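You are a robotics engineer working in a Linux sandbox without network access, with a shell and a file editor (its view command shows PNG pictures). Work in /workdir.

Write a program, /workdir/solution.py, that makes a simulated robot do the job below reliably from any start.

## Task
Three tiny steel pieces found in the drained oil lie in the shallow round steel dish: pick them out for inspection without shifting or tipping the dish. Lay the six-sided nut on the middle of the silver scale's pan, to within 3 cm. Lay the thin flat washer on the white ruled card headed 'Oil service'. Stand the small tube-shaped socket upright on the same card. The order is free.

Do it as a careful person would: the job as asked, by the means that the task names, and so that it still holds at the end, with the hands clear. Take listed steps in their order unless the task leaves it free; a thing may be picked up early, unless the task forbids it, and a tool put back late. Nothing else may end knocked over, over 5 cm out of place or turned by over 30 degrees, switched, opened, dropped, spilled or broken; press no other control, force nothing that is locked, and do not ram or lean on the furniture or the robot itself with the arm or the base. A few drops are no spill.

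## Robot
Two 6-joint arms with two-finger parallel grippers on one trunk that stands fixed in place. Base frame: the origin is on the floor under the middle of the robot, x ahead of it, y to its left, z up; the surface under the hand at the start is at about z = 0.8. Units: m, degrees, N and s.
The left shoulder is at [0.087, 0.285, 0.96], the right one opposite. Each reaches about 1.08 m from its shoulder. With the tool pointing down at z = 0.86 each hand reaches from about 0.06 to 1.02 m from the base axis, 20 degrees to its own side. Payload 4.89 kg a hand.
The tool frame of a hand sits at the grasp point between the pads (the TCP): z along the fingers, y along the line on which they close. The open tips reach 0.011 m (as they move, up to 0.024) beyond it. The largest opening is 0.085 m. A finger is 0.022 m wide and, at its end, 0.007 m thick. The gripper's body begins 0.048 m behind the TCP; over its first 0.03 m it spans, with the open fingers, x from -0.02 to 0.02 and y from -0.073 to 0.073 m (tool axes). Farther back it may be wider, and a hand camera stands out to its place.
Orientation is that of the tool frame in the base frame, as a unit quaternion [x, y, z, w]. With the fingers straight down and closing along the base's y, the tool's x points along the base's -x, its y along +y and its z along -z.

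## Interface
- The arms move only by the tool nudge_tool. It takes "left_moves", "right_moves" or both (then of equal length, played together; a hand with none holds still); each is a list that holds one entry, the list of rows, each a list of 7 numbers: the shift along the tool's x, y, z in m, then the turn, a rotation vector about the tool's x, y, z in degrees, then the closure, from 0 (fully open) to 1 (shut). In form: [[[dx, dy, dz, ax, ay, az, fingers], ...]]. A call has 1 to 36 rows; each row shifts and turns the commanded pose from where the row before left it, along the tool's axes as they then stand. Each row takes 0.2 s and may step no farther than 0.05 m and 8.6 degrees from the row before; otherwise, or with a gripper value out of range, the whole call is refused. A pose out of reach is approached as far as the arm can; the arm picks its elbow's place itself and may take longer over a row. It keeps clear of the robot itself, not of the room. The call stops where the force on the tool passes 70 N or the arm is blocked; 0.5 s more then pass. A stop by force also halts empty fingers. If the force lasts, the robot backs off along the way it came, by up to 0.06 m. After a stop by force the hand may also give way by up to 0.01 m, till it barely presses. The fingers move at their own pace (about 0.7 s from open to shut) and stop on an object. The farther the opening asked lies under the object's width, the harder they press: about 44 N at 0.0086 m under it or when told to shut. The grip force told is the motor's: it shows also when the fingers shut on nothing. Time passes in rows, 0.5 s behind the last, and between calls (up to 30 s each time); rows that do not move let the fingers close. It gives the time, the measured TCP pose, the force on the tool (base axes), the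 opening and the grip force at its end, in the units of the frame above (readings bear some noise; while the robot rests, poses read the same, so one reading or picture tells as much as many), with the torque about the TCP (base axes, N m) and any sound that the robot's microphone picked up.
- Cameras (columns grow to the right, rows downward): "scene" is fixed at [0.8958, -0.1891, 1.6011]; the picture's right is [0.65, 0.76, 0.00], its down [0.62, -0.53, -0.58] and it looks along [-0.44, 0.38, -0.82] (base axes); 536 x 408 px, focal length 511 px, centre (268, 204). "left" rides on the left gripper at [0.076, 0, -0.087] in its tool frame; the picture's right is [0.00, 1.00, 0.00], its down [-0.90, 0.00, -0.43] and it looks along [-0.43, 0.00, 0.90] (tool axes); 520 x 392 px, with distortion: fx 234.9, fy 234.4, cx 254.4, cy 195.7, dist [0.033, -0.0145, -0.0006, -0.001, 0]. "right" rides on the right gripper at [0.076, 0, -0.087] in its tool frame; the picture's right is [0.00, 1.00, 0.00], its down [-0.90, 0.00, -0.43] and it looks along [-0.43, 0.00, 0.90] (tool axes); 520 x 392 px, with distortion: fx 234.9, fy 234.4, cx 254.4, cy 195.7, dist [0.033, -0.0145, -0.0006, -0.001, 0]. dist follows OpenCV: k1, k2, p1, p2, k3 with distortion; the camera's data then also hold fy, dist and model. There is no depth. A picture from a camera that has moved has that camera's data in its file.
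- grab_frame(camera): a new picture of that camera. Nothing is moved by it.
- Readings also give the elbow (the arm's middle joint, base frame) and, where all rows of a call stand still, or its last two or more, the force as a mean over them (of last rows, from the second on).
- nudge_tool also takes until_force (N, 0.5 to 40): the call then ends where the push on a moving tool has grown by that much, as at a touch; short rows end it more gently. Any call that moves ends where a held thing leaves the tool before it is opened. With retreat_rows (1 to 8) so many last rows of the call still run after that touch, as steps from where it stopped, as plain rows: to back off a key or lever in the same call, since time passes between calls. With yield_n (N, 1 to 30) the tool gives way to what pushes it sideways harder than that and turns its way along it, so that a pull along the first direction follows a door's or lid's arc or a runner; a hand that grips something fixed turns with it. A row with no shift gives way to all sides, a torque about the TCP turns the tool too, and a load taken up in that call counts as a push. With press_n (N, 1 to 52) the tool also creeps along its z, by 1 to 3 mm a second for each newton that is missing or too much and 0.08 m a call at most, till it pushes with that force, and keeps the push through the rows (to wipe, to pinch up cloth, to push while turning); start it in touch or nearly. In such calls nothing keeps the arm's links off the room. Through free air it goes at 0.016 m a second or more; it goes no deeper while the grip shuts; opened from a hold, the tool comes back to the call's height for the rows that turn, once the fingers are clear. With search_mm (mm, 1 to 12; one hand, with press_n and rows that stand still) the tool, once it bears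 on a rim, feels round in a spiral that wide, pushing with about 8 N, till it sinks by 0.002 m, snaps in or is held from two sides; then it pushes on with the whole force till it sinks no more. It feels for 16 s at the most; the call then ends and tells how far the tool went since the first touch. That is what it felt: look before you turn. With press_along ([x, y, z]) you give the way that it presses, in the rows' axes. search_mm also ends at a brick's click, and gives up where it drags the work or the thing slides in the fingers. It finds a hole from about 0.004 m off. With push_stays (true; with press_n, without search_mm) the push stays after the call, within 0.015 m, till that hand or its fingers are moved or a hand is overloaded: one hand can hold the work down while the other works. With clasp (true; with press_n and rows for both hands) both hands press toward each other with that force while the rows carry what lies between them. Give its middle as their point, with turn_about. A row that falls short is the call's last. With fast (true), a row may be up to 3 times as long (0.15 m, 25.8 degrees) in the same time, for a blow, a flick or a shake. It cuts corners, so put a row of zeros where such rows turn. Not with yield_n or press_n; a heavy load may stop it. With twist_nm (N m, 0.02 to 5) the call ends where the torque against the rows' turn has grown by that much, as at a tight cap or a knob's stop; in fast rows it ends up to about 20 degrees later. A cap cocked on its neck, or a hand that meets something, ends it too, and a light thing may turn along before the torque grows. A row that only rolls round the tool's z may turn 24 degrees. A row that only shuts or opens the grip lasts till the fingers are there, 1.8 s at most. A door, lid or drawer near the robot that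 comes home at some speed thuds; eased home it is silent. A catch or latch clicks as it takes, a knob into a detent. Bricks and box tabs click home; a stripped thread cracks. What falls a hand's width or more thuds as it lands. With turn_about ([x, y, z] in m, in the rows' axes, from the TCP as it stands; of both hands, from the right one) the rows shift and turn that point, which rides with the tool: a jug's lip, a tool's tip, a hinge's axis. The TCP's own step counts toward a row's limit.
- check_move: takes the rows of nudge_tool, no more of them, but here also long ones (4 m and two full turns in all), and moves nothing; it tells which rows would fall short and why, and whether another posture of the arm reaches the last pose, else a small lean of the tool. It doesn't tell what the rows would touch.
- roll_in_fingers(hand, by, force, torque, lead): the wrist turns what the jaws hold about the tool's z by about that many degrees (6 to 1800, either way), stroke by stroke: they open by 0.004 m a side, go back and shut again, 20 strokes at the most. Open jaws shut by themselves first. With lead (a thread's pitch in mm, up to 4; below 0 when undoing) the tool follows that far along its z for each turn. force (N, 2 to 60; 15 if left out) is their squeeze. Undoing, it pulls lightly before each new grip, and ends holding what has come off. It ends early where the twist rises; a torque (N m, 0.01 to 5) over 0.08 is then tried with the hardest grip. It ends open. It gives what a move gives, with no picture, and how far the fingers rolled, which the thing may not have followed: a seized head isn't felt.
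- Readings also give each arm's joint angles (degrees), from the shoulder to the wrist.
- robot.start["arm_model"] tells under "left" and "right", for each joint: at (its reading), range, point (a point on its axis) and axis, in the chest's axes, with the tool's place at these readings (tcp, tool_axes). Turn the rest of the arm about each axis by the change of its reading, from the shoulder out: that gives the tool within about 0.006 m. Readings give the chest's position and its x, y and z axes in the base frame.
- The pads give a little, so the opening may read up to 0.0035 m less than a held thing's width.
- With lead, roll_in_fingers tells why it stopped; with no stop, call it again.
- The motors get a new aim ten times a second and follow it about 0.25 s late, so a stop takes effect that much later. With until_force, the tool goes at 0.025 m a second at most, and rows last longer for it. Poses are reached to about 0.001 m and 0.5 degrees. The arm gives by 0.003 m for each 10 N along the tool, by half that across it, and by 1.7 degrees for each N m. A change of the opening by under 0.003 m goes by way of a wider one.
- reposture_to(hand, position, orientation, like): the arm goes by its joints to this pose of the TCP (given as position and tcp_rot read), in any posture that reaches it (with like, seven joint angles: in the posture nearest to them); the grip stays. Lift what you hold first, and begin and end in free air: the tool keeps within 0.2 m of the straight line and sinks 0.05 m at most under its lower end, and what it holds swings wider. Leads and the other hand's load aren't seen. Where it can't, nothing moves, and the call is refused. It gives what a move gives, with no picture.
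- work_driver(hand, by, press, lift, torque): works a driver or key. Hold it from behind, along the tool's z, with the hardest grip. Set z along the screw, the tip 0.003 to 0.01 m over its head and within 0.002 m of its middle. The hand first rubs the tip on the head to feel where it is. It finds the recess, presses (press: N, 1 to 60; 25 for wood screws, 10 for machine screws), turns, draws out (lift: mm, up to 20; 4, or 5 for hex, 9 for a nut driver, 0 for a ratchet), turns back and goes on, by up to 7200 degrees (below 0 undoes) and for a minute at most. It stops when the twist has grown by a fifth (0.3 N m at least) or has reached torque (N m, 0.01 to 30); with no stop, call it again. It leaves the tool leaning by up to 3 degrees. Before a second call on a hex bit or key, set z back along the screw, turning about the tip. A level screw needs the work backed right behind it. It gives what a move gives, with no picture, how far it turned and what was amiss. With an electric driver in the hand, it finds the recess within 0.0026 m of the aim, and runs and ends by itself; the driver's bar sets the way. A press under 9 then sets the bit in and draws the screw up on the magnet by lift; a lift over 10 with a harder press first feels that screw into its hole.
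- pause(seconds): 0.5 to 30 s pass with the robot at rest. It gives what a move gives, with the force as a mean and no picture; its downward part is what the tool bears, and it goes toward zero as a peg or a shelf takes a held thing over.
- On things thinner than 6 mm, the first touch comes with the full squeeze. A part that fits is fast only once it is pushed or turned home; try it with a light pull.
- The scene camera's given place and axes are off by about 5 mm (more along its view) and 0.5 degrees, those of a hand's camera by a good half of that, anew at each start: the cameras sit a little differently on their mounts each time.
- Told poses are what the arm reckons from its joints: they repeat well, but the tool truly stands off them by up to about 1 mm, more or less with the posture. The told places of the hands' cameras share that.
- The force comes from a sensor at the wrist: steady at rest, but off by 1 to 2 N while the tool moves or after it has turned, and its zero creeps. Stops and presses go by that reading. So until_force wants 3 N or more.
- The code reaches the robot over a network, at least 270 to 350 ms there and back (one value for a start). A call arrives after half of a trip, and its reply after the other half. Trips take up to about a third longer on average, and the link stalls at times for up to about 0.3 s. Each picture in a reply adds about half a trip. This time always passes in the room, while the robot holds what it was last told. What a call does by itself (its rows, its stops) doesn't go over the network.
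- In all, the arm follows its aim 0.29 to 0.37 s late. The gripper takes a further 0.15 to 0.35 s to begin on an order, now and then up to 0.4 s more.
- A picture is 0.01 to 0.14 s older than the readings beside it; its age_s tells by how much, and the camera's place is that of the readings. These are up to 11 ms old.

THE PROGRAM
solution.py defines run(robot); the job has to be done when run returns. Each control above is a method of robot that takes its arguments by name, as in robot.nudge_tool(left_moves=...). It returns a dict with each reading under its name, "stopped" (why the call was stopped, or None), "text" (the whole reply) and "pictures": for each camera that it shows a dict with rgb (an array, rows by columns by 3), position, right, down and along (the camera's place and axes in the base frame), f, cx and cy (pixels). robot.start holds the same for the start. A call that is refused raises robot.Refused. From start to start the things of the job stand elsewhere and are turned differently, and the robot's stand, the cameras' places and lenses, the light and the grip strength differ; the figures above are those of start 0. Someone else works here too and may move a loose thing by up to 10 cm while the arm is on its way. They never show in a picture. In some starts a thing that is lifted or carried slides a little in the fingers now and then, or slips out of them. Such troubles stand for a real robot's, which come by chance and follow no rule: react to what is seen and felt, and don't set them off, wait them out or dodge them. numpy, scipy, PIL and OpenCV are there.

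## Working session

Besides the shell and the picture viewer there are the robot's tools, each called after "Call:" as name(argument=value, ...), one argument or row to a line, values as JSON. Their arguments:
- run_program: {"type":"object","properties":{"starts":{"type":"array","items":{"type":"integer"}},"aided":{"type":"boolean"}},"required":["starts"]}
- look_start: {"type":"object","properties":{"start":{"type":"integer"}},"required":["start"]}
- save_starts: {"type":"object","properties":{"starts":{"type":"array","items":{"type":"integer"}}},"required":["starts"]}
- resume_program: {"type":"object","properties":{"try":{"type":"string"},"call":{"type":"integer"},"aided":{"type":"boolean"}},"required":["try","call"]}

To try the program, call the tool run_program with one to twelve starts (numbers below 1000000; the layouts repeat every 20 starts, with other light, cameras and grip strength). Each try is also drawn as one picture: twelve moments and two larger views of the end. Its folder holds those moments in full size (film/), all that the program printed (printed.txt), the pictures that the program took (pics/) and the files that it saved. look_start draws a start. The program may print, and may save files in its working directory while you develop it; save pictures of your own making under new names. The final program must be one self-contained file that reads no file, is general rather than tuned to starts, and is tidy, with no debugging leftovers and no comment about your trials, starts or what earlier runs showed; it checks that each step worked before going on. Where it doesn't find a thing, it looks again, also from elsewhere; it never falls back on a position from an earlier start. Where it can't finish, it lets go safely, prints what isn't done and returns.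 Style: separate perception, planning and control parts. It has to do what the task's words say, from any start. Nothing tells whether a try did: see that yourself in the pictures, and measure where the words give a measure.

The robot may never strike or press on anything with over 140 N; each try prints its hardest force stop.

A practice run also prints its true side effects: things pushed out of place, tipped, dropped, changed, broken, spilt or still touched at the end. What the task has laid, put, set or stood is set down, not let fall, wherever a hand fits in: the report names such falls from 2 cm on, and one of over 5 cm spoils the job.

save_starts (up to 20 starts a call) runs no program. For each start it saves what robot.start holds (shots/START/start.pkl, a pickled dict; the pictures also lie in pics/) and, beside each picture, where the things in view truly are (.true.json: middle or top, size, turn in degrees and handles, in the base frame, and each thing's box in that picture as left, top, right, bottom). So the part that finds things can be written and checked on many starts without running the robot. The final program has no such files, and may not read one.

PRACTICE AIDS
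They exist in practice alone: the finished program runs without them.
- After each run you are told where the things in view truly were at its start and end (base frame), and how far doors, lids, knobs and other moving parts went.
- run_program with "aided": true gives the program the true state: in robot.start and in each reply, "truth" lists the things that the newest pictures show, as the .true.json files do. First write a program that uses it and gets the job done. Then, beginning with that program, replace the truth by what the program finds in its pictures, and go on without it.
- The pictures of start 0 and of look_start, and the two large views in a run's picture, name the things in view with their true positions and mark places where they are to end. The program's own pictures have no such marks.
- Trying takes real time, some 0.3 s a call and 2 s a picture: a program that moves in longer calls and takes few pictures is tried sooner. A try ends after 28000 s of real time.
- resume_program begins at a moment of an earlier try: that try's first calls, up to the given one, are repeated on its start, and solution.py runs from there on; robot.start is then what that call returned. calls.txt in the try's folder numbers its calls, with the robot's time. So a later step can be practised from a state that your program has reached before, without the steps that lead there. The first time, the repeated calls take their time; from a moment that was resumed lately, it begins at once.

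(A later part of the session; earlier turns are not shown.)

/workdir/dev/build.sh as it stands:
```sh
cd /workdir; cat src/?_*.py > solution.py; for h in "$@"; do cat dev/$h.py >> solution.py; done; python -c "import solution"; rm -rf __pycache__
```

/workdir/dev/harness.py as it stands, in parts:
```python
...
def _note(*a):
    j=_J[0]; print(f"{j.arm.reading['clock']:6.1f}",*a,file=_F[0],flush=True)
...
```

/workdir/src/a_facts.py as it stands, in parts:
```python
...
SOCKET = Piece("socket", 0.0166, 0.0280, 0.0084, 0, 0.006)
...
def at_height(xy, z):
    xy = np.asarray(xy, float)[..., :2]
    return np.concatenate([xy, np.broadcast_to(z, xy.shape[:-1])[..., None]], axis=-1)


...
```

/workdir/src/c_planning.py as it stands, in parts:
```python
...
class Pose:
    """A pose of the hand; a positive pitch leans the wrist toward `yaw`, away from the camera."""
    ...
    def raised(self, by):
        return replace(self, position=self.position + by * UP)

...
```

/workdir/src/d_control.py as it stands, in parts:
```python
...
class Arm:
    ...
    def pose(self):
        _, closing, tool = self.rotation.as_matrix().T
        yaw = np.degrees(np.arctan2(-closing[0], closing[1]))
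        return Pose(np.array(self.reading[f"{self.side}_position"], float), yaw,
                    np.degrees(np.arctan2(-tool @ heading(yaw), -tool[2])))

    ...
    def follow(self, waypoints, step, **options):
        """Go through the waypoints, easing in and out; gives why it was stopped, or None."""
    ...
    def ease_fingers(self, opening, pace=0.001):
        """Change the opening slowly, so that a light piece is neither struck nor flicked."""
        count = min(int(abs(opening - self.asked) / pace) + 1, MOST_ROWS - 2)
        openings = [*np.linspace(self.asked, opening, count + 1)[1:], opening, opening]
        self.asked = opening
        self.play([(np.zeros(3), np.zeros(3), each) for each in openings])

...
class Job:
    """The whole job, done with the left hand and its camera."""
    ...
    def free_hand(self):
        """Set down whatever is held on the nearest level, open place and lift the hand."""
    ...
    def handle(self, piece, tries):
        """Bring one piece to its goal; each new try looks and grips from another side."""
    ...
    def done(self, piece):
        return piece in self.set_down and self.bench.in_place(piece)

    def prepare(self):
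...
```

```bash
cd /workdir; for s in 38 31; do grep -E 'GRIP|PUSH|WALL|MOVED' runs/007_start$s/log.txt | cut -c1-150; done; grep -n ' mv ' runs/007_start31/log.txt | sed -n 1,9p | cut -c1-150; sed -n '1,8p;52,58p' runs/007_start31/calls.txt | cut -c1-200
```

```text
   6.8   MOVED wrench socket [0.55, -0.008, 0.828] [0.554, -0.039, 0.828] 0
   8.9   MOVED wrench socket [0.554, -0.039, 0.828] [0.548, -0.046, 0.828] 0
 131.3 GRIP rel 0 (0.0356, 5.2) 0.0356 turned 0.0 [ 0.549 -0.047  0.828] 1
 195.3   MOVED wrench socket [0.549, -0.048, 0.828] [0.538, -0.038, 0.829] 9
 319.6 GRIP rel 10 (0.0384, 3.4) 0.0316 turned 4.0 [ 0.536 -0.038  0.828] 3
 321.2   MOVED wrench socket [0.537, -0.038, 0.828] [0.535, -0.04, 0.828] 1
 368.6   MOVED wrench socket [0.535, -0.04, 0.828] [0.532, -0.029, 0.829] 22
 371.8   MOVED wrench socket [0.532, -0.029, 0.829] [0.529, -0.028, 0.83] 40
 490.9 GRIP rel 20 (0.0308, 3.5) 0.0284 turned -2.0 [ 0.529 -0.027  0.83 ] 40
 492.5   MOVED nut [0.577, -0.049, 0.819] [0.57, -0.058, 0.818] 0
 492.5   MOVED washer [0.598, 0.0, 0.817] [0.588, -0.013, 0.815] 0
 492.5   MOVED wrench socket [0.528, -0.028, 0.829] [0.515, -0.022, 0.825] 81
 492.5   MOVED steel parts dish [0.577, -0.024, 0.822] [0.563, -0.031, 0.821] 0
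 535.6   MOVED nut [0.57, -0.058, 0.818] [0.559, -0.054, 0.818] 0
 535.6   MOVED washer [0.588, -0.013, 0.815] [0.576, -0.008, 0.815] 0
 535.6   MOVED wrench socket [0.515, -0.022, 0.825] [0.504, -0.03, 0.822] 91
 535.6   MOVED steel parts dish [0.563, -0.031, 0.821] [0.55, -0.026, 0.821] 0
 540.6   MOVED washer [0.576, -0.008, 0.815] [0.573, -0.008, 0.815] 0
 542.6   MOVED washer [0.573, -0.008, 0.815] [0.569, -0.008, 0.815] 0
 542.6   MOVED wrench socket [0.502, -0.029, 0.822] [0.496, -0.028, 0.829] 90
 542.6   MOVED steel parts dish [0.548, -0.026, 0.821] [0.545, -0.026, 0.821] 0
 544.8 GRIP rel 30 (0.0256, 0.3) 0.0144 turned -10.0 [ 0.496 -0.028  0.829] 90
 544.8   MOVED wrench socket [0.496, -0.028, 0.829] [0.496, -0.028, 0.826] 91
 546.4   MOVED wrench socket [0.496, -0.028, 0.826] [0.498, -0.028, 0.821] 90
 552.6   MOVED nut [0.555, -0.053, 0.818] [0.535, -0.07, 0.819] 1
 552.6   MOVED washer [0.569, -0.008, 0.815] [0.566, -0.034, 0.816] 1
 552.6   MOVED wrench socket [0.498, -0.028, 0.821] [0.495, -0.015, 0.821] 90
 552.6   MOVED steel parts dish [0.545, -0.026, 0.821] [0.536, -0.041, 0.822] 1
 563.9   MOVED wrench socket [0.496, -0.013, 0.821] [0.497, -0.013, 0.825] 90
 565.9 GRIP rel 40 (0.0216, 19.1) 0.0216 turned 5.0 [ 0.497 -0.013  0.825] 90
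 565.9   MOVED wrench socket [0.497, -0.013, 0.825] [0.497, -0.013, 0.822] 90
 567.5   MOVED steel parts dish [0.535, -0.041, 0.821] [0.532, -0.04, 0.821] 0
 571.9   MOVED nut [0.532, -0.069, 0.818] [0.529, -0.057, 0.818] 0
 571.9   MOVED washer [0.563, -0.033, 0.815] [0.548, -0.014, 0.815] 0
 571.9   MOVED wrench socket [0.496, -0.013, 0.821] [0.468, -0.018, 0.822] 90
 571.9   MOVED steel parts dish [0.532, -0.04, 0.821] [0.521, -0.029, 0.821] 0
 586.1 GRIP rel 50 (0.0064, 0.1) 0.0064 turned 1.0 [ 0.468 -0.02   0.821] 90
 592.2   MOVED nut [0.529, -0.057, 0.818] [0.524, -0.046, 0.818] 0
 592.2   MOVED washer [0.548, -0.014, 0.815] [0.532, 0.0, 0.815] 0
 592.2   MOVED wrench socket [0.468, -0.02, 0.821] [0.457, -0.033, 0.821] 90
 592.2   MOVED steel parts dish [0.521, -0.029, 0.821] [0.509, -0.022, 0.821] 0
 594.2   MOVED nut [0.524, -0.046, 0.818] [0.517, -0.046, 0.818] 0
 594.2   MOVED washer [0.532, 0.0, 0.815] [0.528, -0.001, 0.815] 0
 594.2   MOVED wrench socket [0.457, -0.033, 0.821] [0.456, -0.04, 0.821] 90
 594.2   MOVED steel parts dish [0.509, -0.022, 0.821] [0.503, -0.021, 0.821] 0
 604.5 GRIP rel 60 (0.0076, 0.0) 0.0076 turned 348.0 [ 0.456 -0.04   0.821] 90
 610.6   MOVED nut [0.517, -0.046, 0.818] [0.512, -0.039, 0.818] 0
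 610.6   MOVED washer [0.528, -0.001, 0.815] [0.511, 0.007, 0.815] 0
 610.6   MOVED wrench socket [0.456, -0.04, 0.821] [0.453, -0.049, 0.821] 90
 610.6   MOVED steel parts dish [0.503, -0.021, 0.821] [0.492, -0.018, 0.821] 0
 619.4   MOVED wrench socket [0.454, -0.047, 0.821] [0.454, -0.047, 0.825] 90
 621.5 GRIP rel 70 (0.0164, 19.7) 0.0164 turned 331.0 [ 0.454 -0.047  0.825] 90
 621.5   MOVED wrench socket [0.454, -0.047, 0.825] [0.454, -0.047, 0.822] 90
 627.3   MOVED nut [0.512, -0.039, 0.818] [0.51, -0.037, 0.818] 0
 627.3   MOVED washer [0.511, 0.007, 0.815] [0.506, 0.009, 0.815] 0
 627.3   MOVED steel parts dish [0.491, -0.019, 0.821] [0.488, -0.018, 0.821] 0
 636.3   MOVED wrench socket [0.452, -0.05, 0.821] [0.452, -0.049, 0.825] 90
 638.3 GRIP rel 80 (0.0164, 19.9) 0.0164 turned -14.0 [ 0.452 -0.049  0.825] 90
 638.3   MOVED wrench socket [0.452, -0.049, 0.825] [0.453, -0.05, 0.821] 90
 644.4   MOVED washer [0.505, 0.008, 0.815] [0.502, 0.009, 0.815] 0
 652.5   MOVED wrench socket [0.451, -0.051, 0.821] [0.451, -0.052, 0.825] 89
 654.5 GRIP rel 90 (0.0164, 19.7) 0.0164 turned -3.0 [ 0.451 -0.052  0.825] 89
 654.5   MOVED wrench socket [0.451, -0.052, 0.825] [0.451, -0.052, 0.822] 89
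 670.0   MOVED nut [0.506, -0.037, 0.818] [0.525, -0.041, 0.819] 5
 670.0   MOVED washer [0.501, 0.008, 0.815] [0.512, 0.003, 0.818] 5
 670.0   MOVED wrench socket [0.451, -0.052, 0.821] [0.475, -0.065, 0.827] 89
 670.0   MOVED steel parts dish [0.484, -0.019, 0.821] [0.501, -0.027, 0.825] 5
 672.9 PUSH 0.026 nut r 0.0278 -86.0 5 0.819 dish [-0.079 -0.004  0.004]
 672.9   MOVED washer [0.512, 0.003, 0.818] [0.513, 0.003, 0.815] 0
 672.9   MOVED wrench socket [0.475, -0.065, 0.827] [0.475, -0.065, 0.821] 90
 672.9   MOVED steel parts dish [0.501, -0.027, 0.825] [0.501, -0.027, 0.821] 0
 680.6 WALL 0.8395 0.0502 dish [0. 0. 0.]
 682.2 WALL 0.8395 0.0512 dish [0. 0. 0.]
 683.8 WALL 0.8395 0.0526 dish [0. 0. 0.]
 685.4 WALL 0.8395 0.0521 dish [0.002 0.    0.001]
 687.0 WALL 0.8395 0.053 dish [0.003 0.    0.   ]
 694.9 WALL 0.826 0.0929 dish [0. 0. 0.]
 696.6 WALL 0.826 0.0913 dish [0. 0. 0.]
 698.2 WALL 0.826 0.0902 dish [-0.001  0.     0.   ]
 699.8 WALL 0.826 0.0893 dish [-0.001  0.     0.   ]
 701.4 WALL 0.826 0.0888 dish [-0.003  0.     0.   ]
   6.7   MOVED wrench socket [0.585, 0.065, 0.828] [0.577, 0.036, 0.828] 0
   8.8   MOVED wrench socket [0.577, 0.036, 0.828] [0.584, 0.03, 0.828] 0
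  26.4 GRIP rel 5 (0.0348, 18.4) 0.0348 turned -1.0 [0.583 0.03  0.828] 1
  53.9   MOVED wrench socket [0.584, 0.029, 0.828] [0.594, 0.015, 0.821] 90
  58.4   MOVED nut [0.615, 0.025, 0.818] [0.624, 0.024, 0.818] 0
  58.4   MOVED wrench socket [0.594, 0.015, 0.821] [0.612, 0.006, 0.823] 97
  82.7 GRIP rel 15 (0.0063, 0.0) 0.0063 turned -336.0 [0.612 0.006 0.823] 97
  84.3   MOVED wrench socket [0.612, 0.006, 0.823] [0.614, 0.002, 0.823] 97
  88.9   MOVED nut [0.625, 0.024, 0.818] [0.647, 0.005, 0.818] 0
  88.9   MOVED washer [0.634, 0.075, 0.815] [0.629, 0.053, 0.815] 0
  88.9   MOVED wrench socket [0.614, 0.002, 0.823] [0.65, -0.019, 0.823] 93
  88.9   MOVED steel parts dish [0.615, 0.05, 0.821] [0.625, 0.022, 0.821] 0
 102.2 GRIP rel 25 (0.0063, 0.1) 0.0063 turned 2.0 [ 0.651 -0.02   0.823] 93
 108.6   MOVED nut [0.648, 0.005, 0.818] [0.678, -0.009, 0.818] 3
 108.6   MOVED washer [0.629, 0.052, 0.815] [0.633, 0.047, 0.815] 0
 108.6   MOVED wrench socket [0.651, -0.02, 0.823] [0.653, -0.026, 0.823] 96
 108.6   MOVED steel parts dish [0.626, 0.021, 0.821] [0.631, 0.016, 0.821] 0
 113.3   MOVED nut [0.678, -0.009, 0.818] [0.682, -0.007, 0.818] 0
 113.3   MOVED steel parts dish [0.631, 0.016, 0.821] [0.634, 0.015, 0.821] 0
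 121.3   MOVED wrench socket [0.653, -0.027, 0.822] [0.653, -0.027, 0.826] 89
 123.1 GRIP rel 35 (0.0147, 32.9) 0.0147 turned -31.0 [ 0.653 -0.027  0.826] 89
 123.1   MOVED wrench socket [0.653, -0.027, 0.826] [0.653, -0.027, 0.822] 90
 130.3   MOVED nut [0.682, -0.007, 0.818] [0.685, -0.003, 0.818] 0
 130.3   MOVED washer [0.634, 0.046, 0.815] [0.626, 0.036, 0.815] 0
 130.3   MOVED wrench socket [0.653, -0.027, 0.821] [0.669, -0.016, 0.821] 90
 130.3   MOVED steel parts dish [0.634, 0.015, 0.821] [0.634, 0.006, 0.821] 0
 142.0   MOVED wrench socket [0.668, -0.014, 0.821] [0.668, -0.014, 0.824] 90
 143.9 GRIP rel 45 (0.0144, 32.6) 0.0144 turned -2.0 [ 0.668 -0.014  0.824] 90
 143.9   MOVED wrench socket [0.668, -0.014, 0.824] [0.668, -0.014, 0.821] 90
 150.6   MOVED nut [0.685, -0.002, 0.818] [0.697, -0.013, 0.818] 3
 150.6   MOVED washer [0.625, 0.034, 0.815] [0.642, 0.031, 0.815] 0
 150.6   MOVED wrench socket [0.668, -0.014, 0.821] [0.683, -0.029, 0.821] 90
 150.6   MOVED steel parts dish [0.634, 0.004, 0.821] [0.647, 0.0, 0.821] 0
 155.2   MOVED nut [0.697, -0.013, 0.818] [0.699, -0.016, 0.818] 0
 155.2   MOVED wrench socket [0.683, -0.029, 0.821] [0.682, -0.034, 0.822] 91
 164.6 GRIP rel 55 (0.0051, 0.6) 0.0051 turned -13.0 [ 0.682 -0.034  0.821] 90
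 170.1   MOVED nut [0.699, -0.016, 0.818] [0.705, -0.004, 0.818] 0
 170.1   MOVED washer [0.644, 0.03, 0.815] [0.643, 0.022, 0.815] 0
 170.1   MOVED wrench socket [0.682, -0.034, 0.821] [0.697, -0.019, 0.821] 90
 170.1   MOVED steel parts dish [0.649, -0.001, 0.821] [0.654, -0.007, 0.821] 0
 184.4 GRIP rel 65 (0.0063, 0.0) 0.0063 turned 1.0 [ 0.698 -0.02   0.821] 90
 190.1   MOVED nut [0.705, -0.004, 0.818] [0.728, -0.01, 0.818] 2
 190.1   MOVED washer [0.643, 0.021, 0.815] [0.672, 0.022, 0.815] 0
 190.1   MOVED wrench socket [0.698, -0.02, 0.821] [0.716, -0.032, 0.821] 90
 190.1   MOVED steel parts dish [0.654, -0.008, 0.821] [0.675, -0.009, 0.821] 0
 194.5   MOVED wrench socket [0.716, -0.032, 0.821] [0.71, -0.044, 0.821] 90
 204.1 GRIP rel 75 (0.0057, 0.0) 0.0057 turned 332.0 [ 0.71  -0.044  0.821] 90
 210.0   MOVED nut [0.729, -0.01, 0.818] [0.739, -0.007, 0.818] 0
 210.0   MOVED washer [0.673, 0.022, 0.815] [0.677, 0.008, 0.815] 0
 210.0   MOVED wrench socket [0.71, -0.044, 0.821] [0.741, -0.032, 0.822] 91
 210.0   MOVED steel parts dish [0.676, -0.009, 0.821] [0.688, -0.021, 0.821] 0
 223.3 GRIP rel 85 (0.0063, 0.0) 0.0063 turned 0.0 [ 0.739 -0.031  0.821] 90
 229.9   MOVED nut [0.74, -0.007, 0.818] [0.746, 0.012, 0.818] 0
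 229.9   MOVED washer [0.678, 0.008, 0.815] [0.688, 0.001, 0.815] 0
 229.9   MOVED wrench socket [0.741, -0.031, 0.822] [0.76, -0.008, 0.823] 83
 229.9   MOVED steel parts dish [0.69, -0.021, 0.821] [0.707, -0.024, 0.821] 0
 232.1   MOVED wrench socket [0.76, -0.008, 0.823] [0.757, -0.008, 0.821] 90
 242.0 GRIP rel 95 (0.0063, 0.0) 0.0063 turned 18.0 [ 0.757 -0.008  0.821] 90
 243.7   MOVED nut [0.746, 0.012, 0.818] [0.747, 0.015, 0.818] 0
 258.6   MOVED nut [0.747, 0.015, 0.818] [0.683, 0.064, 0.815] 31
 258.6   MOVED washer [0.691, 0.0, 0.815] [0.662, 0.039, 0.809] 30
 258.6   MOVED wrench socket [0.756, -0.01, 0.821] [0.701, 0.064, 0.828] 97
 258.6   MOVED steel parts dish [0.711, -0.024, 0.821] [0.697, 0.019, 0.839] 30
 264.6 PUSH 0.026 nut r 0.0471 28.0 31 0.815 dish [ 0.082 -0.031  0.018]
 264.6   MOVED nut [0.683, 0.064, 0.815] [0.672, 0.063, 0.818] 0
 264.6   MOVED washer [0.662, 0.039, 0.809] [0.656, 0.043, 0.815] 0
 264.6   MOVED wrench socket [0.701, 0.064, 0.828] [0.694, 0.062, 0.821] 90
 264.6   MOVED steel parts dish [0.697, 0.019, 0.839] [0.698, 0.016, 0.821] 0
 276.4 WALL 0.8395 0.0499 dish [0. 0. 0.]
 278.1 WALL 0.8395 0.0516 dish [0. 0. 0.]
 279.7 WALL 0.8395 0.0527 dish [0. 0. 0.]
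 281.4 WALL 0.8395 0.0522 dish [0.002 0.    0.   ]
 281.4   MOVED washer [0.657, 0.042, 0.815] [0.659, 0.043, 0.817] 1
 283.0 WALL 0.8395 0.0527 dish [0.003 0.001 0.001]
 290.8 WALL 0.826 0.0932 dish [0. 0. 0.]
 292.4 WALL 0.826 0.0911 dish [0. 0. 0.]
 294.1 WALL 0.826 0.0904 dish [0. 0. 0.]
 295.6 WALL 0.826 0.0896 dish [-0.002  0.     0.   ]
 297.3 WALL 0.826 0.0884 dish [-0.003  0.     0.   ]
1:   0.0       mv 11 [0.5441, 0.3424, 1.03] [0.4, 0.5, 0.4] 0.0852 0.1 
2:   0.0       mv 13 [0.6149, 0.0494, 0.9495] [-0.2, -0.3, 0.5] 0.0852 0.1 
4:   6.7       mv 5 [0.5845, 0.0656, 0.8802] [-0.3, -0.4, 0.2] 0.0279 0.1 
6:   8.8       mv 14 [0.5788, 0.0362, 0.8459] [2.0, 3.7, 11.4] 0.0348 8.6 
7:  13.3       mv 25 [0.5784, 0.0355, 0.8459] [3.0, 0.9, 10.2] 0.0348 18.4 
8:  24.7       mv 3 [0.5785, 0.0354, 0.8459] [1.8, 1.1, 9.7] 0.0348 17.9 
10:  26.4       mv 3 [0.5789, 0.0351, 0.8459] [-0.3, 1.5, 18.4] 0.0348 18.0 
11:  28.0       mv 14 [0.5799, 0.0351, 0.8486] [1.6, 0.7, 6.1] 0.0324 4.1 
13:  53.9       mv 21 [0.5829, 0.0309, 0.8381] [-2.4, 0.1, 2.5] 0.0315 0.1 stopped in row 19 (left hand): the held thing left the tool;
1 3.1 s nudge_tool
2 6.7 s nudge_tool
3 8.8 s nudge_tool
4 13.3 s nudge_tool
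5 24.7 s nudge_tool
6 26.4 s nudge_tool
7 28.0 s nudge_tool
8 53.9 s nudge_tool
52 243.7 s nudge_tool
53 248.8 s nudge_tool
54 252.7 s nudge_tool
55 256.3 s nudge_tool
56 258.6 s nudge_tool
57 264.6 s nudge_tool
58 266.4 s nudge_tool
```

```bash
cd /workdir; cat > dev/exp1.py <<'E'

def tc(k): return np.array(_T[k]['centre'])
def _work(self):
    self.prepare()
    for i in range(5):
        try:
            self.handle(SOCKET,0)
        except Setback: self.free_hand()
        if self.done(SOCKET): break
    arm=self.arm; S='wrench socket'
    go=lambda p,y,s=0.03: arm.follow([Pose(np.array(p,float),y)],s)
    arm.asked=0.03
    for rel in (0,10,15,20,25,30,35,40,45,50,60,75,90,105):
        if _T[S]['tilt']>10: break
        y=(_T[S]['yaw']+rel+90)%180-90
        go(at_height(tc(S),0.8296),y,0.01); y0=_T[S]['yaw']
        arm.ease_fingers(0.006); w=arm.opening,arm.reading['left_finger_force'],_T[S]['yaw']-y0
        p=arm.pose
        arm.follow([p.raised(0.012),p.raised(0.002),p.raised(0.012),p.raised(0.004)],0.01)
        _note('GRIP rel',rel,w,arm.opening,'turned',_T[S]['yaw']-y0,tc(S),_T[S]['tilt'])
        go(at_height(arm.pose.position,0.8296),y,0.01); arm.ease_fingers(0.03,0.002)
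Job.work=_work
E
sh dev/build.sh harness exp1
```

```text
(no output)
```

Call:
run_program(
  starts=[39,31,23],
  aided=true,
)

```text
start 39: the program ran to its end; ended at 346 s after 108 calls; force stops 0; side effects: none; picture: runs/008_start39/film.png
truly, at the start (base frame, m): nut middle [0.53, -0.057, 0.818], turned -90.0 degrees; kitchen scale pan top [0.788, 0.118, 0.818], turned -90.0 degrees; washer middle [0.55, -0.007, 0.815], turned -90.0 degrees; index card middle [0.579, 0.34, 0.801], turned -152.0 degrees; wrench socket middle [0.5, -0.017, 0.828], turned -90.0 degrees; steel parts dish middle [0.53, -0.032, 0.821], turned -90.0 degrees; measuring jug middle [0.77, 0.338, 0.872], turned 110.0 degrees; short tape strip middle [0.737, -0.26, 0.868], turned -93.0 degrees; kitchen scale middle [0.77, 0.118, 0.809], turned -90.0 degrees; kitchen scale tare button middle [0.684, 0.063, 0.819], slid to -0.0 (shut 0.0, open 0.002); long tape strip middle [0.788, -0.252, 0.868], turned -93.0 degrees; taped engine oil bottle middle [0.795, -0.233, 0.835], turned -93.0 degrees; kinked tape strip middle [0.812, -0.262, 0.867], turned -93.0 degrees; oil type note middle [0.711, -0.334, 0.8], its own corners [[0.689, -0.286, 0.8], [0.688, -0.382, 0.802], [0.733, -0.383, 0.8], [0.734, -0.287, 0.8]], 100% lying open; long funnel middle [0.784, -0.358, 0.824], turned 118.0 degrees
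truly, at the end (base frame, m): nut middle [0.53, -0.057, 0.818], turned -90.0 degrees; kitchen scale pan top [0.788, 0.118, 0.818], turned -90.0 degrees; washer middle [0.55, -0.007, 0.815], turned -90.0 degrees; index card middle [0.579, 0.34, 0.801], turned -152.0 degrees; wrench socket middle [0.598, 0.349, 0.816], turned -64.0 degrees; steel parts dish middle [0.53, -0.032, 0.821], turned -90.0 degrees; measuring jug middle [0.77, 0.338, 0.872], turned 110.0 degrees; kitchen scale middle [0.77, 0.118, 0.809], turned -90.0 degrees; kitchen scale tare button middle [0.684, 0.063, 0.819], slid to -0.0 (shut 0.0, open 0.002); oil type note middle [0.711, -0.334, 0.8], its own corners [[0.689, -0.286, 0.8], [0.688, -0.382, 0.802], [0.733, -0.383, 0.8], [0.734, -0.287, 0.8]], 100% lying open; short tape strip middle [0.737, -0.26, 0.868], turned -93.0 degrees
truly, parts that move: kitchen scale tare button slides from 0 (shut) to 2 (open) mm: -0 at the start, -0 to -0 on the way, -0 at the end
Done: the socket on the card.
Not done: the nut on the scale.
Not done: the washer on the card.

start 31: the program ran to its end; ended at 348 s after 110 calls; force stops 0; side effects: none; picture: runs/008_start31/film.png
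truly, at the start (base frame, m): nut middle [0.615, 0.025, 0.818], turned -90.0 degrees; kitchen scale pan top [0.873, 0.2, 0.818], turned -90.0 degrees; washer middle [0.635, 0.075, 0.815], turned -90.0 degrees; index card middle [0.526, 0.326, 0.801], turned 46.0 degrees; wrench socket middle [0.585, 0.065, 0.828], turned -90.0 degrees; steel parts dish middle [0.615, 0.05, 0.821], turned -90.0 degrees; measuring jug middle [0.855, 0.42, 0.872], turned 110.0 degrees; kitchen scale tare button middle [0.769, 0.145, 0.819], slid to -0.0 (shut 0.0, open 0.002); short tape strip middle [0.787, -0.26, 0.868], turned -93.0 degrees; kitchen scale middle [0.855, 0.2, 0.809], turned -90.0 degrees; long tape strip middle [0.838, -0.252, 0.868], turned -93.0 degrees; taped engine oil bottle middle [0.845, -0.233, 0.835], turned -93.0 degrees; kinked tape strip middle [0.862, -0.262, 0.867], turned -93.0 degrees
truly, at the end (base frame, m): nut middle [0.615, 0.025, 0.818], turned -90.0 degrees; kitchen scale pan top [0.873, 0.2, 0.818], turned -90.0 degrees; washer middle [0.635, 0.075, 0.815], turned -90.0 degrees; index card middle [0.526, 0.326, 0.801], turned 46.0 degrees; wrench socket middle [0.542, 0.342, 0.816], turned -77.0 degrees; steel parts dish middle [0.615, 0.05, 0.821], turned -90.0 degrees; measuring jug middle [0.855, 0.42, 0.872], turned 110.0 degrees; kitchen scale tare button middle [0.769, 0.145, 0.819], slid to -0.0 (shut 0.0, open 0.002); kitchen scale middle [0.855, 0.2, 0.809], turned -90.0 degrees
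truly, parts that move: kitchen scale tare button slides from 0 (shut) to 2 (open) mm: -0 at the start, -0 to -0 on the way, -0 at the end
Done: the socket on the card.
Not done: the nut on the scale.
Not done: the washer on the card.

start 23: the program ran to its end; ended at 350 s after 111 calls; force stops 0; side effects: none; picture: runs/008_start23/film.png
truly, at the start (base frame, m): nut middle [0.58, -0.036, 0.818], turned -90.0 degrees; kitchen scale pan top [0.838, 0.139, 0.818], turned -90.0 degrees; washer middle [0.6, 0.014, 0.815], turned -90.0 degrees; index card middle [0.491, 0.324, 0.801], turned -149.0 degrees; wrench socket middle [0.55, 0.004, 0.828], turned -90.0 degrees; steel parts dish middle [0.58, -0.011, 0.821], turned -90.0 degrees; measuring jug middle [0.82, 0.359, 0.872], turned 110.0 degrees; short tape strip middle [0.787, -0.21, 0.868], turned -93.0 degrees; long tape strip middle [0.838, -0.202, 0.868], turned -93.0 degrees; oil type note middle [0.761, -0.284, 0.8], its own corners [[0.739, -0.236, 0.8], [0.738, -0.332, 0.802], [0.783, -0.333, 0.8], [0.784, -0.237, 0.8]], 100% lying open; taped engine oil bottle middle [0.845, -0.183, 0.835], turned -93.0 degrees; kinked tape strip middle [0.862, -0.212, 0.867], turned -93.0 degrees; kitchen scale middle [0.82, 0.139, 0.809], turned -90.0 degrees; kitchen scale tare button middle [0.734, 0.084, 0.819], slid to -0.0 (shut 0.0, open 0.002)
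truly, at the end (base frame, m): nut middle [0.58, -0.036, 0.818], turned -90.0 degrees; kitchen scale pan top [0.838, 0.139, 0.818], turned -90.0 degrees; washer middle [0.6, 0.014, 0.815], turned -90.0 degrees; index card middle [0.491, 0.324, 0.801], turned -149.0 degrees; wrench socket middle [0.508, 0.332, 0.816], turned -102.0 degrees; steel parts dish middle [0.58, -0.011, 0.821], turned -90.0 degrees; measuring jug middle [0.82, 0.359, 0.872], turned 110.0 degrees; kitchen scale tare button middle [0.734, 0.084, 0.819], slid to -0.0 (shut 0.0, open 0.002); kitchen scale middle [0.82, 0.139, 0.809], turned -90.0 degrees
truly, parts that move: kitchen scale tare button slides from 0 (shut) to 2 (open) mm: -0 at the start, -0 to -0 on the way, -0 at the end
Done: the socket on the card.
Not done: the nut on the scale.
Not done: the washer on the card.
```

```bash
cd /workdir; for s in 39 31 23; do grep -E 'GRIP|MOVED|!!' runs/008_start$s/log.txt | cut -c1-150; done
```

```text
  94.0   MOVED wrench socket [0.598, 0.35, 0.816] [0.597, 0.35, 0.821] 0
  96.5 GRIP rel 0 (0.018, 19.4, 0.0) 0.018 turned 0.0 [0.597 0.35  0.821] 0
  96.5   MOVED wrench socket [0.597, 0.35, 0.821] [0.597, 0.35, 0.816] 0
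 111.8   MOVED wrench socket [0.598, 0.35, 0.816] [0.598, 0.35, 0.821] 0
 114.3 GRIP rel 10 (0.0175, 22.3, 0.0) 0.0175 turned 0.0 [0.598 0.35  0.821] 0
 114.3   MOVED wrench socket [0.598, 0.35, 0.821] [0.598, 0.35, 0.817] 1
 130.1   MOVED wrench socket [0.597, 0.35, 0.816] [0.598, 0.35, 0.82] 0
 132.5 GRIP rel 15 (0.0173, 20.8, 0.0) 0.0173 turned 0.0 [0.598 0.35  0.82 ] 0
 132.5   MOVED wrench socket [0.598, 0.35, 0.82] [0.598, 0.35, 0.816] 0
 148.3   MOVED wrench socket [0.598, 0.35, 0.817] [0.598, 0.35, 0.821] 0
 150.7 GRIP rel 20 (0.0161, 22.6, -7.0) 0.0161 turned -7.0 [0.598 0.35  0.821] 0
 150.7   MOVED wrench socket [0.598, 0.35, 0.821] [0.598, 0.35, 0.817] 0
 167.2   MOVED wrench socket [0.598, 0.35, 0.816] [0.598, 0.35, 0.821] 0
 169.6 GRIP rel 25 (0.0161, 22.7, -1.0) 0.0161 turned -1.0 [0.598 0.35  0.821] 0
 169.6   MOVED wrench socket [0.598, 0.35, 0.821] [0.598, 0.35, 0.817] 0
 184.6   MOVED wrench socket [0.598, 0.35, 0.816] [0.599, 0.35, 0.82] 0
 187.0 GRIP rel 30 (0.0163, 22.7, 0.0) 0.0163 turned 0.0 [0.599 0.35  0.82 ] 0
 187.0   MOVED wrench socket [0.599, 0.35, 0.82] [0.599, 0.35, 0.816] 0
 202.6   MOVED wrench socket [0.599, 0.35, 0.816] [0.599, 0.35, 0.821] 0
 205.1 GRIP rel 35 (0.0161, 23.1, 0.0) 0.0161 turned 0.0 [0.599 0.35  0.821] 0
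 205.1   MOVED wrench socket [0.599, 0.35, 0.821] [0.599, 0.35, 0.817] 1
 220.9   MOVED wrench socket [0.599, 0.35, 0.816] [0.599, 0.35, 0.82] 0
 223.3 GRIP rel 40 (0.0161, 23.1, 0.0) 0.0161 turned 0.0 [0.599 0.35  0.82 ] 0
 223.3   MOVED wrench socket [0.599, 0.35, 0.82] [0.599, 0.35, 0.816] 0
 238.9   MOVED wrench socket [0.599, 0.35, 0.816] [0.599, 0.35, 0.82] 0
 241.4 GRIP rel 45 (0.0156, 23.6, -1.0) 0.0156 turned -1.0 [0.599 0.35  0.82 ] 0
 241.4   MOVED wrench socket [0.599, 0.35, 0.82] [0.598, 0.35, 0.816] 0
 257.1   MOVED wrench socket [0.599, 0.35, 0.816] [0.599, 0.35, 0.821] 0
 259.6 GRIP rel 50 (0.0149, 22.7, -5.0) 0.0149 turned -5.0 [0.599 0.35  0.821] 0
 259.6   MOVED wrench socket [0.599, 0.35, 0.821] [0.598, 0.35, 0.816] 0
 276.3   MOVED wrench socket [0.599, 0.35, 0.816] [0.598, 0.35, 0.82] 0
 278.8 GRIP rel 60 (0.0149, 23.1, 6.0) 0.0149 turned 6.0 [0.598 0.35  0.82 ] 0
 278.8   MOVED wrench socket [0.598, 0.35, 0.82] [0.598, 0.35, 0.816] 0
 294.1   MOVED wrench socket [0.598, 0.35, 0.816] [0.598, 0.35, 0.82] 0
 296.5 GRIP rel 75 (0.0173, 21.0, 0.0) 0.0173 turned 0.0 [0.598 0.35  0.82 ] 0
 296.5   MOVED wrench socket [0.598, 0.35, 0.82] [0.598, 0.35, 0.816] 0
 312.1   MOVED wrench socket [0.598, 0.349, 0.816] [0.598, 0.35, 0.82] 0
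 314.5 GRIP rel 90 (0.018, 19.8, 0.0) 0.018 turned 0.0 [0.598 0.35  0.82 ] 0
 314.5   MOVED wrench socket [0.598, 0.35, 0.82] [0.598, 0.35, 0.816] 0
 329.9   MOVED wrench socket [0.598, 0.35, 0.816] [0.598, 0.349, 0.82] 0
 332.3 GRIP rel 105 (0.0173, 20.9, 0.0) 0.0173 turned 0.0 [0.598 0.349 0.82 ] 0
 332.3   MOVED wrench socket [0.598, 0.349, 0.82] [0.598, 0.349, 0.816] 0
  94.6   MOVED wrench socket [0.541, 0.341, 0.816] [0.541, 0.341, 0.821] 0
  97.1 GRIP rel 0 (0.018, 28.4, 0.0) 0.018 turned 0.0 [0.541 0.341 0.821] 0
  97.1   MOVED wrench socket [0.541, 0.341, 0.821] [0.541, 0.341, 0.816] 0
 113.5   MOVED wrench socket [0.542, 0.342, 0.816] [0.542, 0.342, 0.82] 0
 115.9 GRIP rel 10 (0.0177, 29.4, 0.0) 0.0177 turned 0.0 [0.542 0.342 0.82 ] 0
 115.9   MOVED wrench socket [0.542, 0.342, 0.82] [0.542, 0.342, 0.816] 0
 131.1   MOVED wrench socket [0.542, 0.342, 0.816] [0.541, 0.342, 0.82] 0
 133.5 GRIP rel 15 (0.0171, 30.5, 0.0) 0.0171 turned 0.0 [0.541 0.342 0.82 ] 0
 133.5   MOVED wrench socket [0.541, 0.342, 0.82] [0.542, 0.342, 0.816] 0
 148.5   MOVED wrench socket [0.542, 0.342, 0.816] [0.542, 0.342, 0.82] 0
 150.9 GRIP rel 20 (0.0159, 32.7, -7.0) 0.0159 turned -7.0 [0.542 0.342 0.82 ] 0
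 150.9   MOVED wrench socket [0.542, 0.342, 0.82] [0.542, 0.342, 0.816] 0
 167.2   MOVED wrench socket [0.542, 0.342, 0.816] [0.542, 0.342, 0.82] 0
 169.7 GRIP rel 25 (0.0159, 32.8, 0.0) 0.0159 turned -1.0 [0.542 0.342 0.82 ] 0
 169.7   MOVED wrench socket [0.542, 0.342, 0.82] [0.542, 0.342, 0.816] 1
 184.8   MOVED wrench socket [0.542, 0.342, 0.816] [0.542, 0.342, 0.82] 0
 187.2 GRIP rel 30 (0.0165, 32.2, 0.0) 0.0165 turned 0.0 [0.542 0.342 0.82 ] 0
 187.2   MOVED wrench socket [0.542, 0.342, 0.82] [0.542, 0.342, 0.816] 0
 202.9   MOVED wrench socket [0.542, 0.342, 0.816] [0.542, 0.342, 0.82] 0
 205.4 GRIP rel 35 (0.0159, 33.3, 0.0) 0.0159 turned 0.0 [0.542 0.342 0.82 ] 0
 205.4   MOVED wrench socket [0.542, 0.342, 0.82] [0.542, 0.342, 0.817] 0
 221.9   MOVED wrench socket [0.542, 0.342, 0.816] [0.542, 0.342, 0.821] 0
 224.4 GRIP rel 40 (0.0159, 33.0, -1.0) 0.0159 turned -1.0 [0.542 0.342 0.821] 0
 224.4   MOVED wrench socket [0.542, 0.342, 0.821] [0.542, 0.342, 0.816] 1
 240.9   MOVED wrench socket [0.542, 0.342, 0.816] [0.542, 0.342, 0.821] 0
 243.3 GRIP rel 45 (0.0147, 32.8, -10.0) 0.0147 turned -10.0 [0.542 0.342 0.821] 0
 243.3   MOVED wrench socket [0.542, 0.342, 0.821] [0.542, 0.342, 0.816] 0
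 258.4   MOVED wrench socket [0.542, 0.341, 0.816] [0.542, 0.342, 0.82] 0
 260.9 GRIP rel 50 (0.0147, 32.4, -4.0) 0.0147 turned -4.0 [0.542 0.342 0.82 ] 0
 260.9   MOVED wrench socket [0.542, 0.342, 0.82] [0.542, 0.342, 0.816] 1
 275.9   MOVED wrench socket [0.542, 0.342, 0.816] [0.542, 0.342, 0.823] 1
 278.2 GRIP rel 60 (0.0147, 33.0, 5.0) 0.0147 turned 6.0 [0.542 0.342 0.823] 1
 278.2   MOVED wrench socket [0.542, 0.342, 0.823] [0.543, 0.342, 0.818] 1
 294.6   MOVED wrench socket [0.543, 0.342, 0.816] [0.543, 0.342, 0.821] 0
 297.1 GRIP rel 75 (0.0171, 30.7, 0.0) 0.0171 turned 0.0 [0.543 0.342 0.821] 0
 297.1   MOVED wrench socket [0.543, 0.342, 0.821] [0.543, 0.342, 0.816] 0
 312.9   MOVED wrench socket [0.543, 0.342, 0.816] [0.542, 0.342, 0.821] 0
 315.3 GRIP rel 90 (0.018, 28.3, 0.0) 0.018 turned 0.0 [0.542 0.342 0.821] 0
 315.3   MOVED wrench socket [0.542, 0.342, 0.821] [0.543, 0.342, 0.816] 0
 331.9   MOVED wrench socket [0.543, 0.342, 0.816] [0.542, 0.342, 0.82] 0
 334.4 GRIP rel 105 (0.0171, 30.6, 0.0) 0.0171 turned 0.0 [0.542 0.342 0.82 ] 0
 334.4   MOVED wrench socket [0.542, 0.342, 0.82] [0.543, 0.342, 0.817] 0
  96.3   MOVED wrench socket [0.509, 0.335, 0.816] [0.509, 0.335, 0.821] 0
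  98.7 GRIP rel 0 (0.018, 18.9, 0.0) 0.018 turned 0.0 [0.509 0.335 0.821] 0
  98.7   MOVED wrench socket [0.509, 0.335, 0.821] [0.509, 0.335, 0.817] 0
 114.3   MOVED wrench socket [0.509, 0.335, 0.816] [0.509, 0.335, 0.821] 0
 116.7 GRIP rel 10 (0.0175, 19.9, 0.0) 0.0175 turned 0.0 [0.509 0.335 0.821] 0
 116.7   MOVED wrench socket [0.509, 0.335, 0.821] [0.509, 0.335, 0.817] 1
 131.8   MOVED wrench socket [0.509, 0.334, 0.816] [0.509, 0.334, 0.82] 1
 134.2 GRIP rel 15 (0.0161, 18.2, -21.0) 0.0161 turned -21.0 [0.509 0.334 0.82 ] 1
 134.2   MOVED wrench socket [0.509, 0.334, 0.82] [0.509, 0.334, 0.816] 1
 149.3   MOVED wrench socket [0.508, 0.334, 0.816] [0.508, 0.334, 0.82] 0
 151.7 GRIP rel 20 (0.0161, 22.7, -8.0) 0.0161 turned -8.0 [0.508 0.334 0.82 ] 0
 151.7   MOVED wrench socket [0.508, 0.334, 0.82] [0.508, 0.334, 0.817] 0
 167.0   MOVED wrench socket [0.508, 0.333, 0.816] [0.508, 0.333, 0.821] 0
 169.4 GRIP rel 25 (0.0161, 23.1, 0.0) 0.0161 turned 0.0 [0.508 0.333 0.821] 0
 169.4   MOVED wrench socket [0.508, 0.333, 0.821] [0.508, 0.333, 0.817] 0
 184.4   MOVED wrench socket [0.508, 0.333, 0.816] [0.508, 0.333, 0.82] 0
 186.8 GRIP rel 30 (0.0163, 22.6, 0.0) 0.0163 turned 0.0 [0.508 0.333 0.82 ] 0
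 186.8   MOVED wrench socket [0.508, 0.333, 0.82] [0.508, 0.333, 0.816] 0
 202.6   MOVED wrench socket [0.508, 0.333, 0.816] [0.508, 0.333, 0.82] 0
 205.0 GRIP rel 35 (0.0161, 22.9, 0.0) 0.0161 turned 0.0 [0.508 0.333 0.82 ] 0
 205.0   MOVED wrench socket [0.508, 0.333, 0.82] [0.508, 0.333, 0.816] 0
 220.7   MOVED wrench socket [0.508, 0.333, 0.816] [0.508, 0.333, 0.821] 0
 223.0 GRIP rel 40 (0.0161, 23.2, 0.0) 0.0161 turned 0.0 [0.508 0.333 0.821] 0
 223.0   MOVED wrench socket [0.508, 0.333, 0.821] [0.508, 0.333, 0.817] 0
 239.2   MOVED wrench socket [0.508, 0.333, 0.816] [0.508, 0.333, 0.82] 0
 241.6 GRIP rel 45 (0.0149, 22.9, -11.0) 0.0149 turned -11.0 [0.508 0.333 0.82 ] 0
 241.6   MOVED wrench socket [0.508, 0.333, 0.82] [0.508, 0.333, 0.816] 0
 257.6   MOVED wrench socket [0.508, 0.332, 0.816] [0.508, 0.332, 0.82] 0
 260.0 GRIP rel 50 (0.0149, 22.1, -6.0) 0.0149 turned -6.0 [0.508 0.332 0.82 ] 0
 260.0   MOVED wrench socket [0.508, 0.332, 0.82] [0.508, 0.332, 0.817] 0
 274.8   MOVED wrench socket [0.508, 0.332, 0.816] [0.508, 0.332, 0.82] 0
 277.1 GRIP rel 60 (0.0149, 22.7, 5.0) 0.0149 turned 5.0 [0.508 0.332 0.82 ] 0
 277.1   MOVED wrench socket [0.508, 0.332, 0.82] [0.508, 0.332, 0.817] 0
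 297.6   MOVED wrench socket [0.508, 0.332, 0.816] [0.508, 0.332, 0.82] 0
 299.9 GRIP rel 75 (0.0156, 17.0, 31.0) 0.0156 turned 31.0 [0.508 0.332 0.82 ] 0
 299.9   MOVED wrench socket [0.508, 0.332, 0.82] [0.508, 0.332, 0.817] 0
 316.4   MOVED wrench socket [0.508, 0.332, 0.816] [0.508, 0.332, 0.82] 0
 318.7 GRIP rel 90 (0.018, 19.8, 0.0) 0.018 turned 0.0 [0.508 0.332 0.82 ] 0
 318.7   MOVED wrench socket [0.508, 0.332, 0.82] [0.508, 0.332, 0.816] 1
 334.3   MOVED wrench socket [0.508, 0.332, 0.816] [0.508, 0.332, 0.82] 0
 336.7 GRIP rel 105 (0.0156, 17.3, -31.0) 0.0156 turned -31.0 [0.508 0.332 0.82 ] 0
 336.7   MOVED wrench socket [0.508, 0.332, 0.82] [0.508, 0.332, 0.816] 0
```

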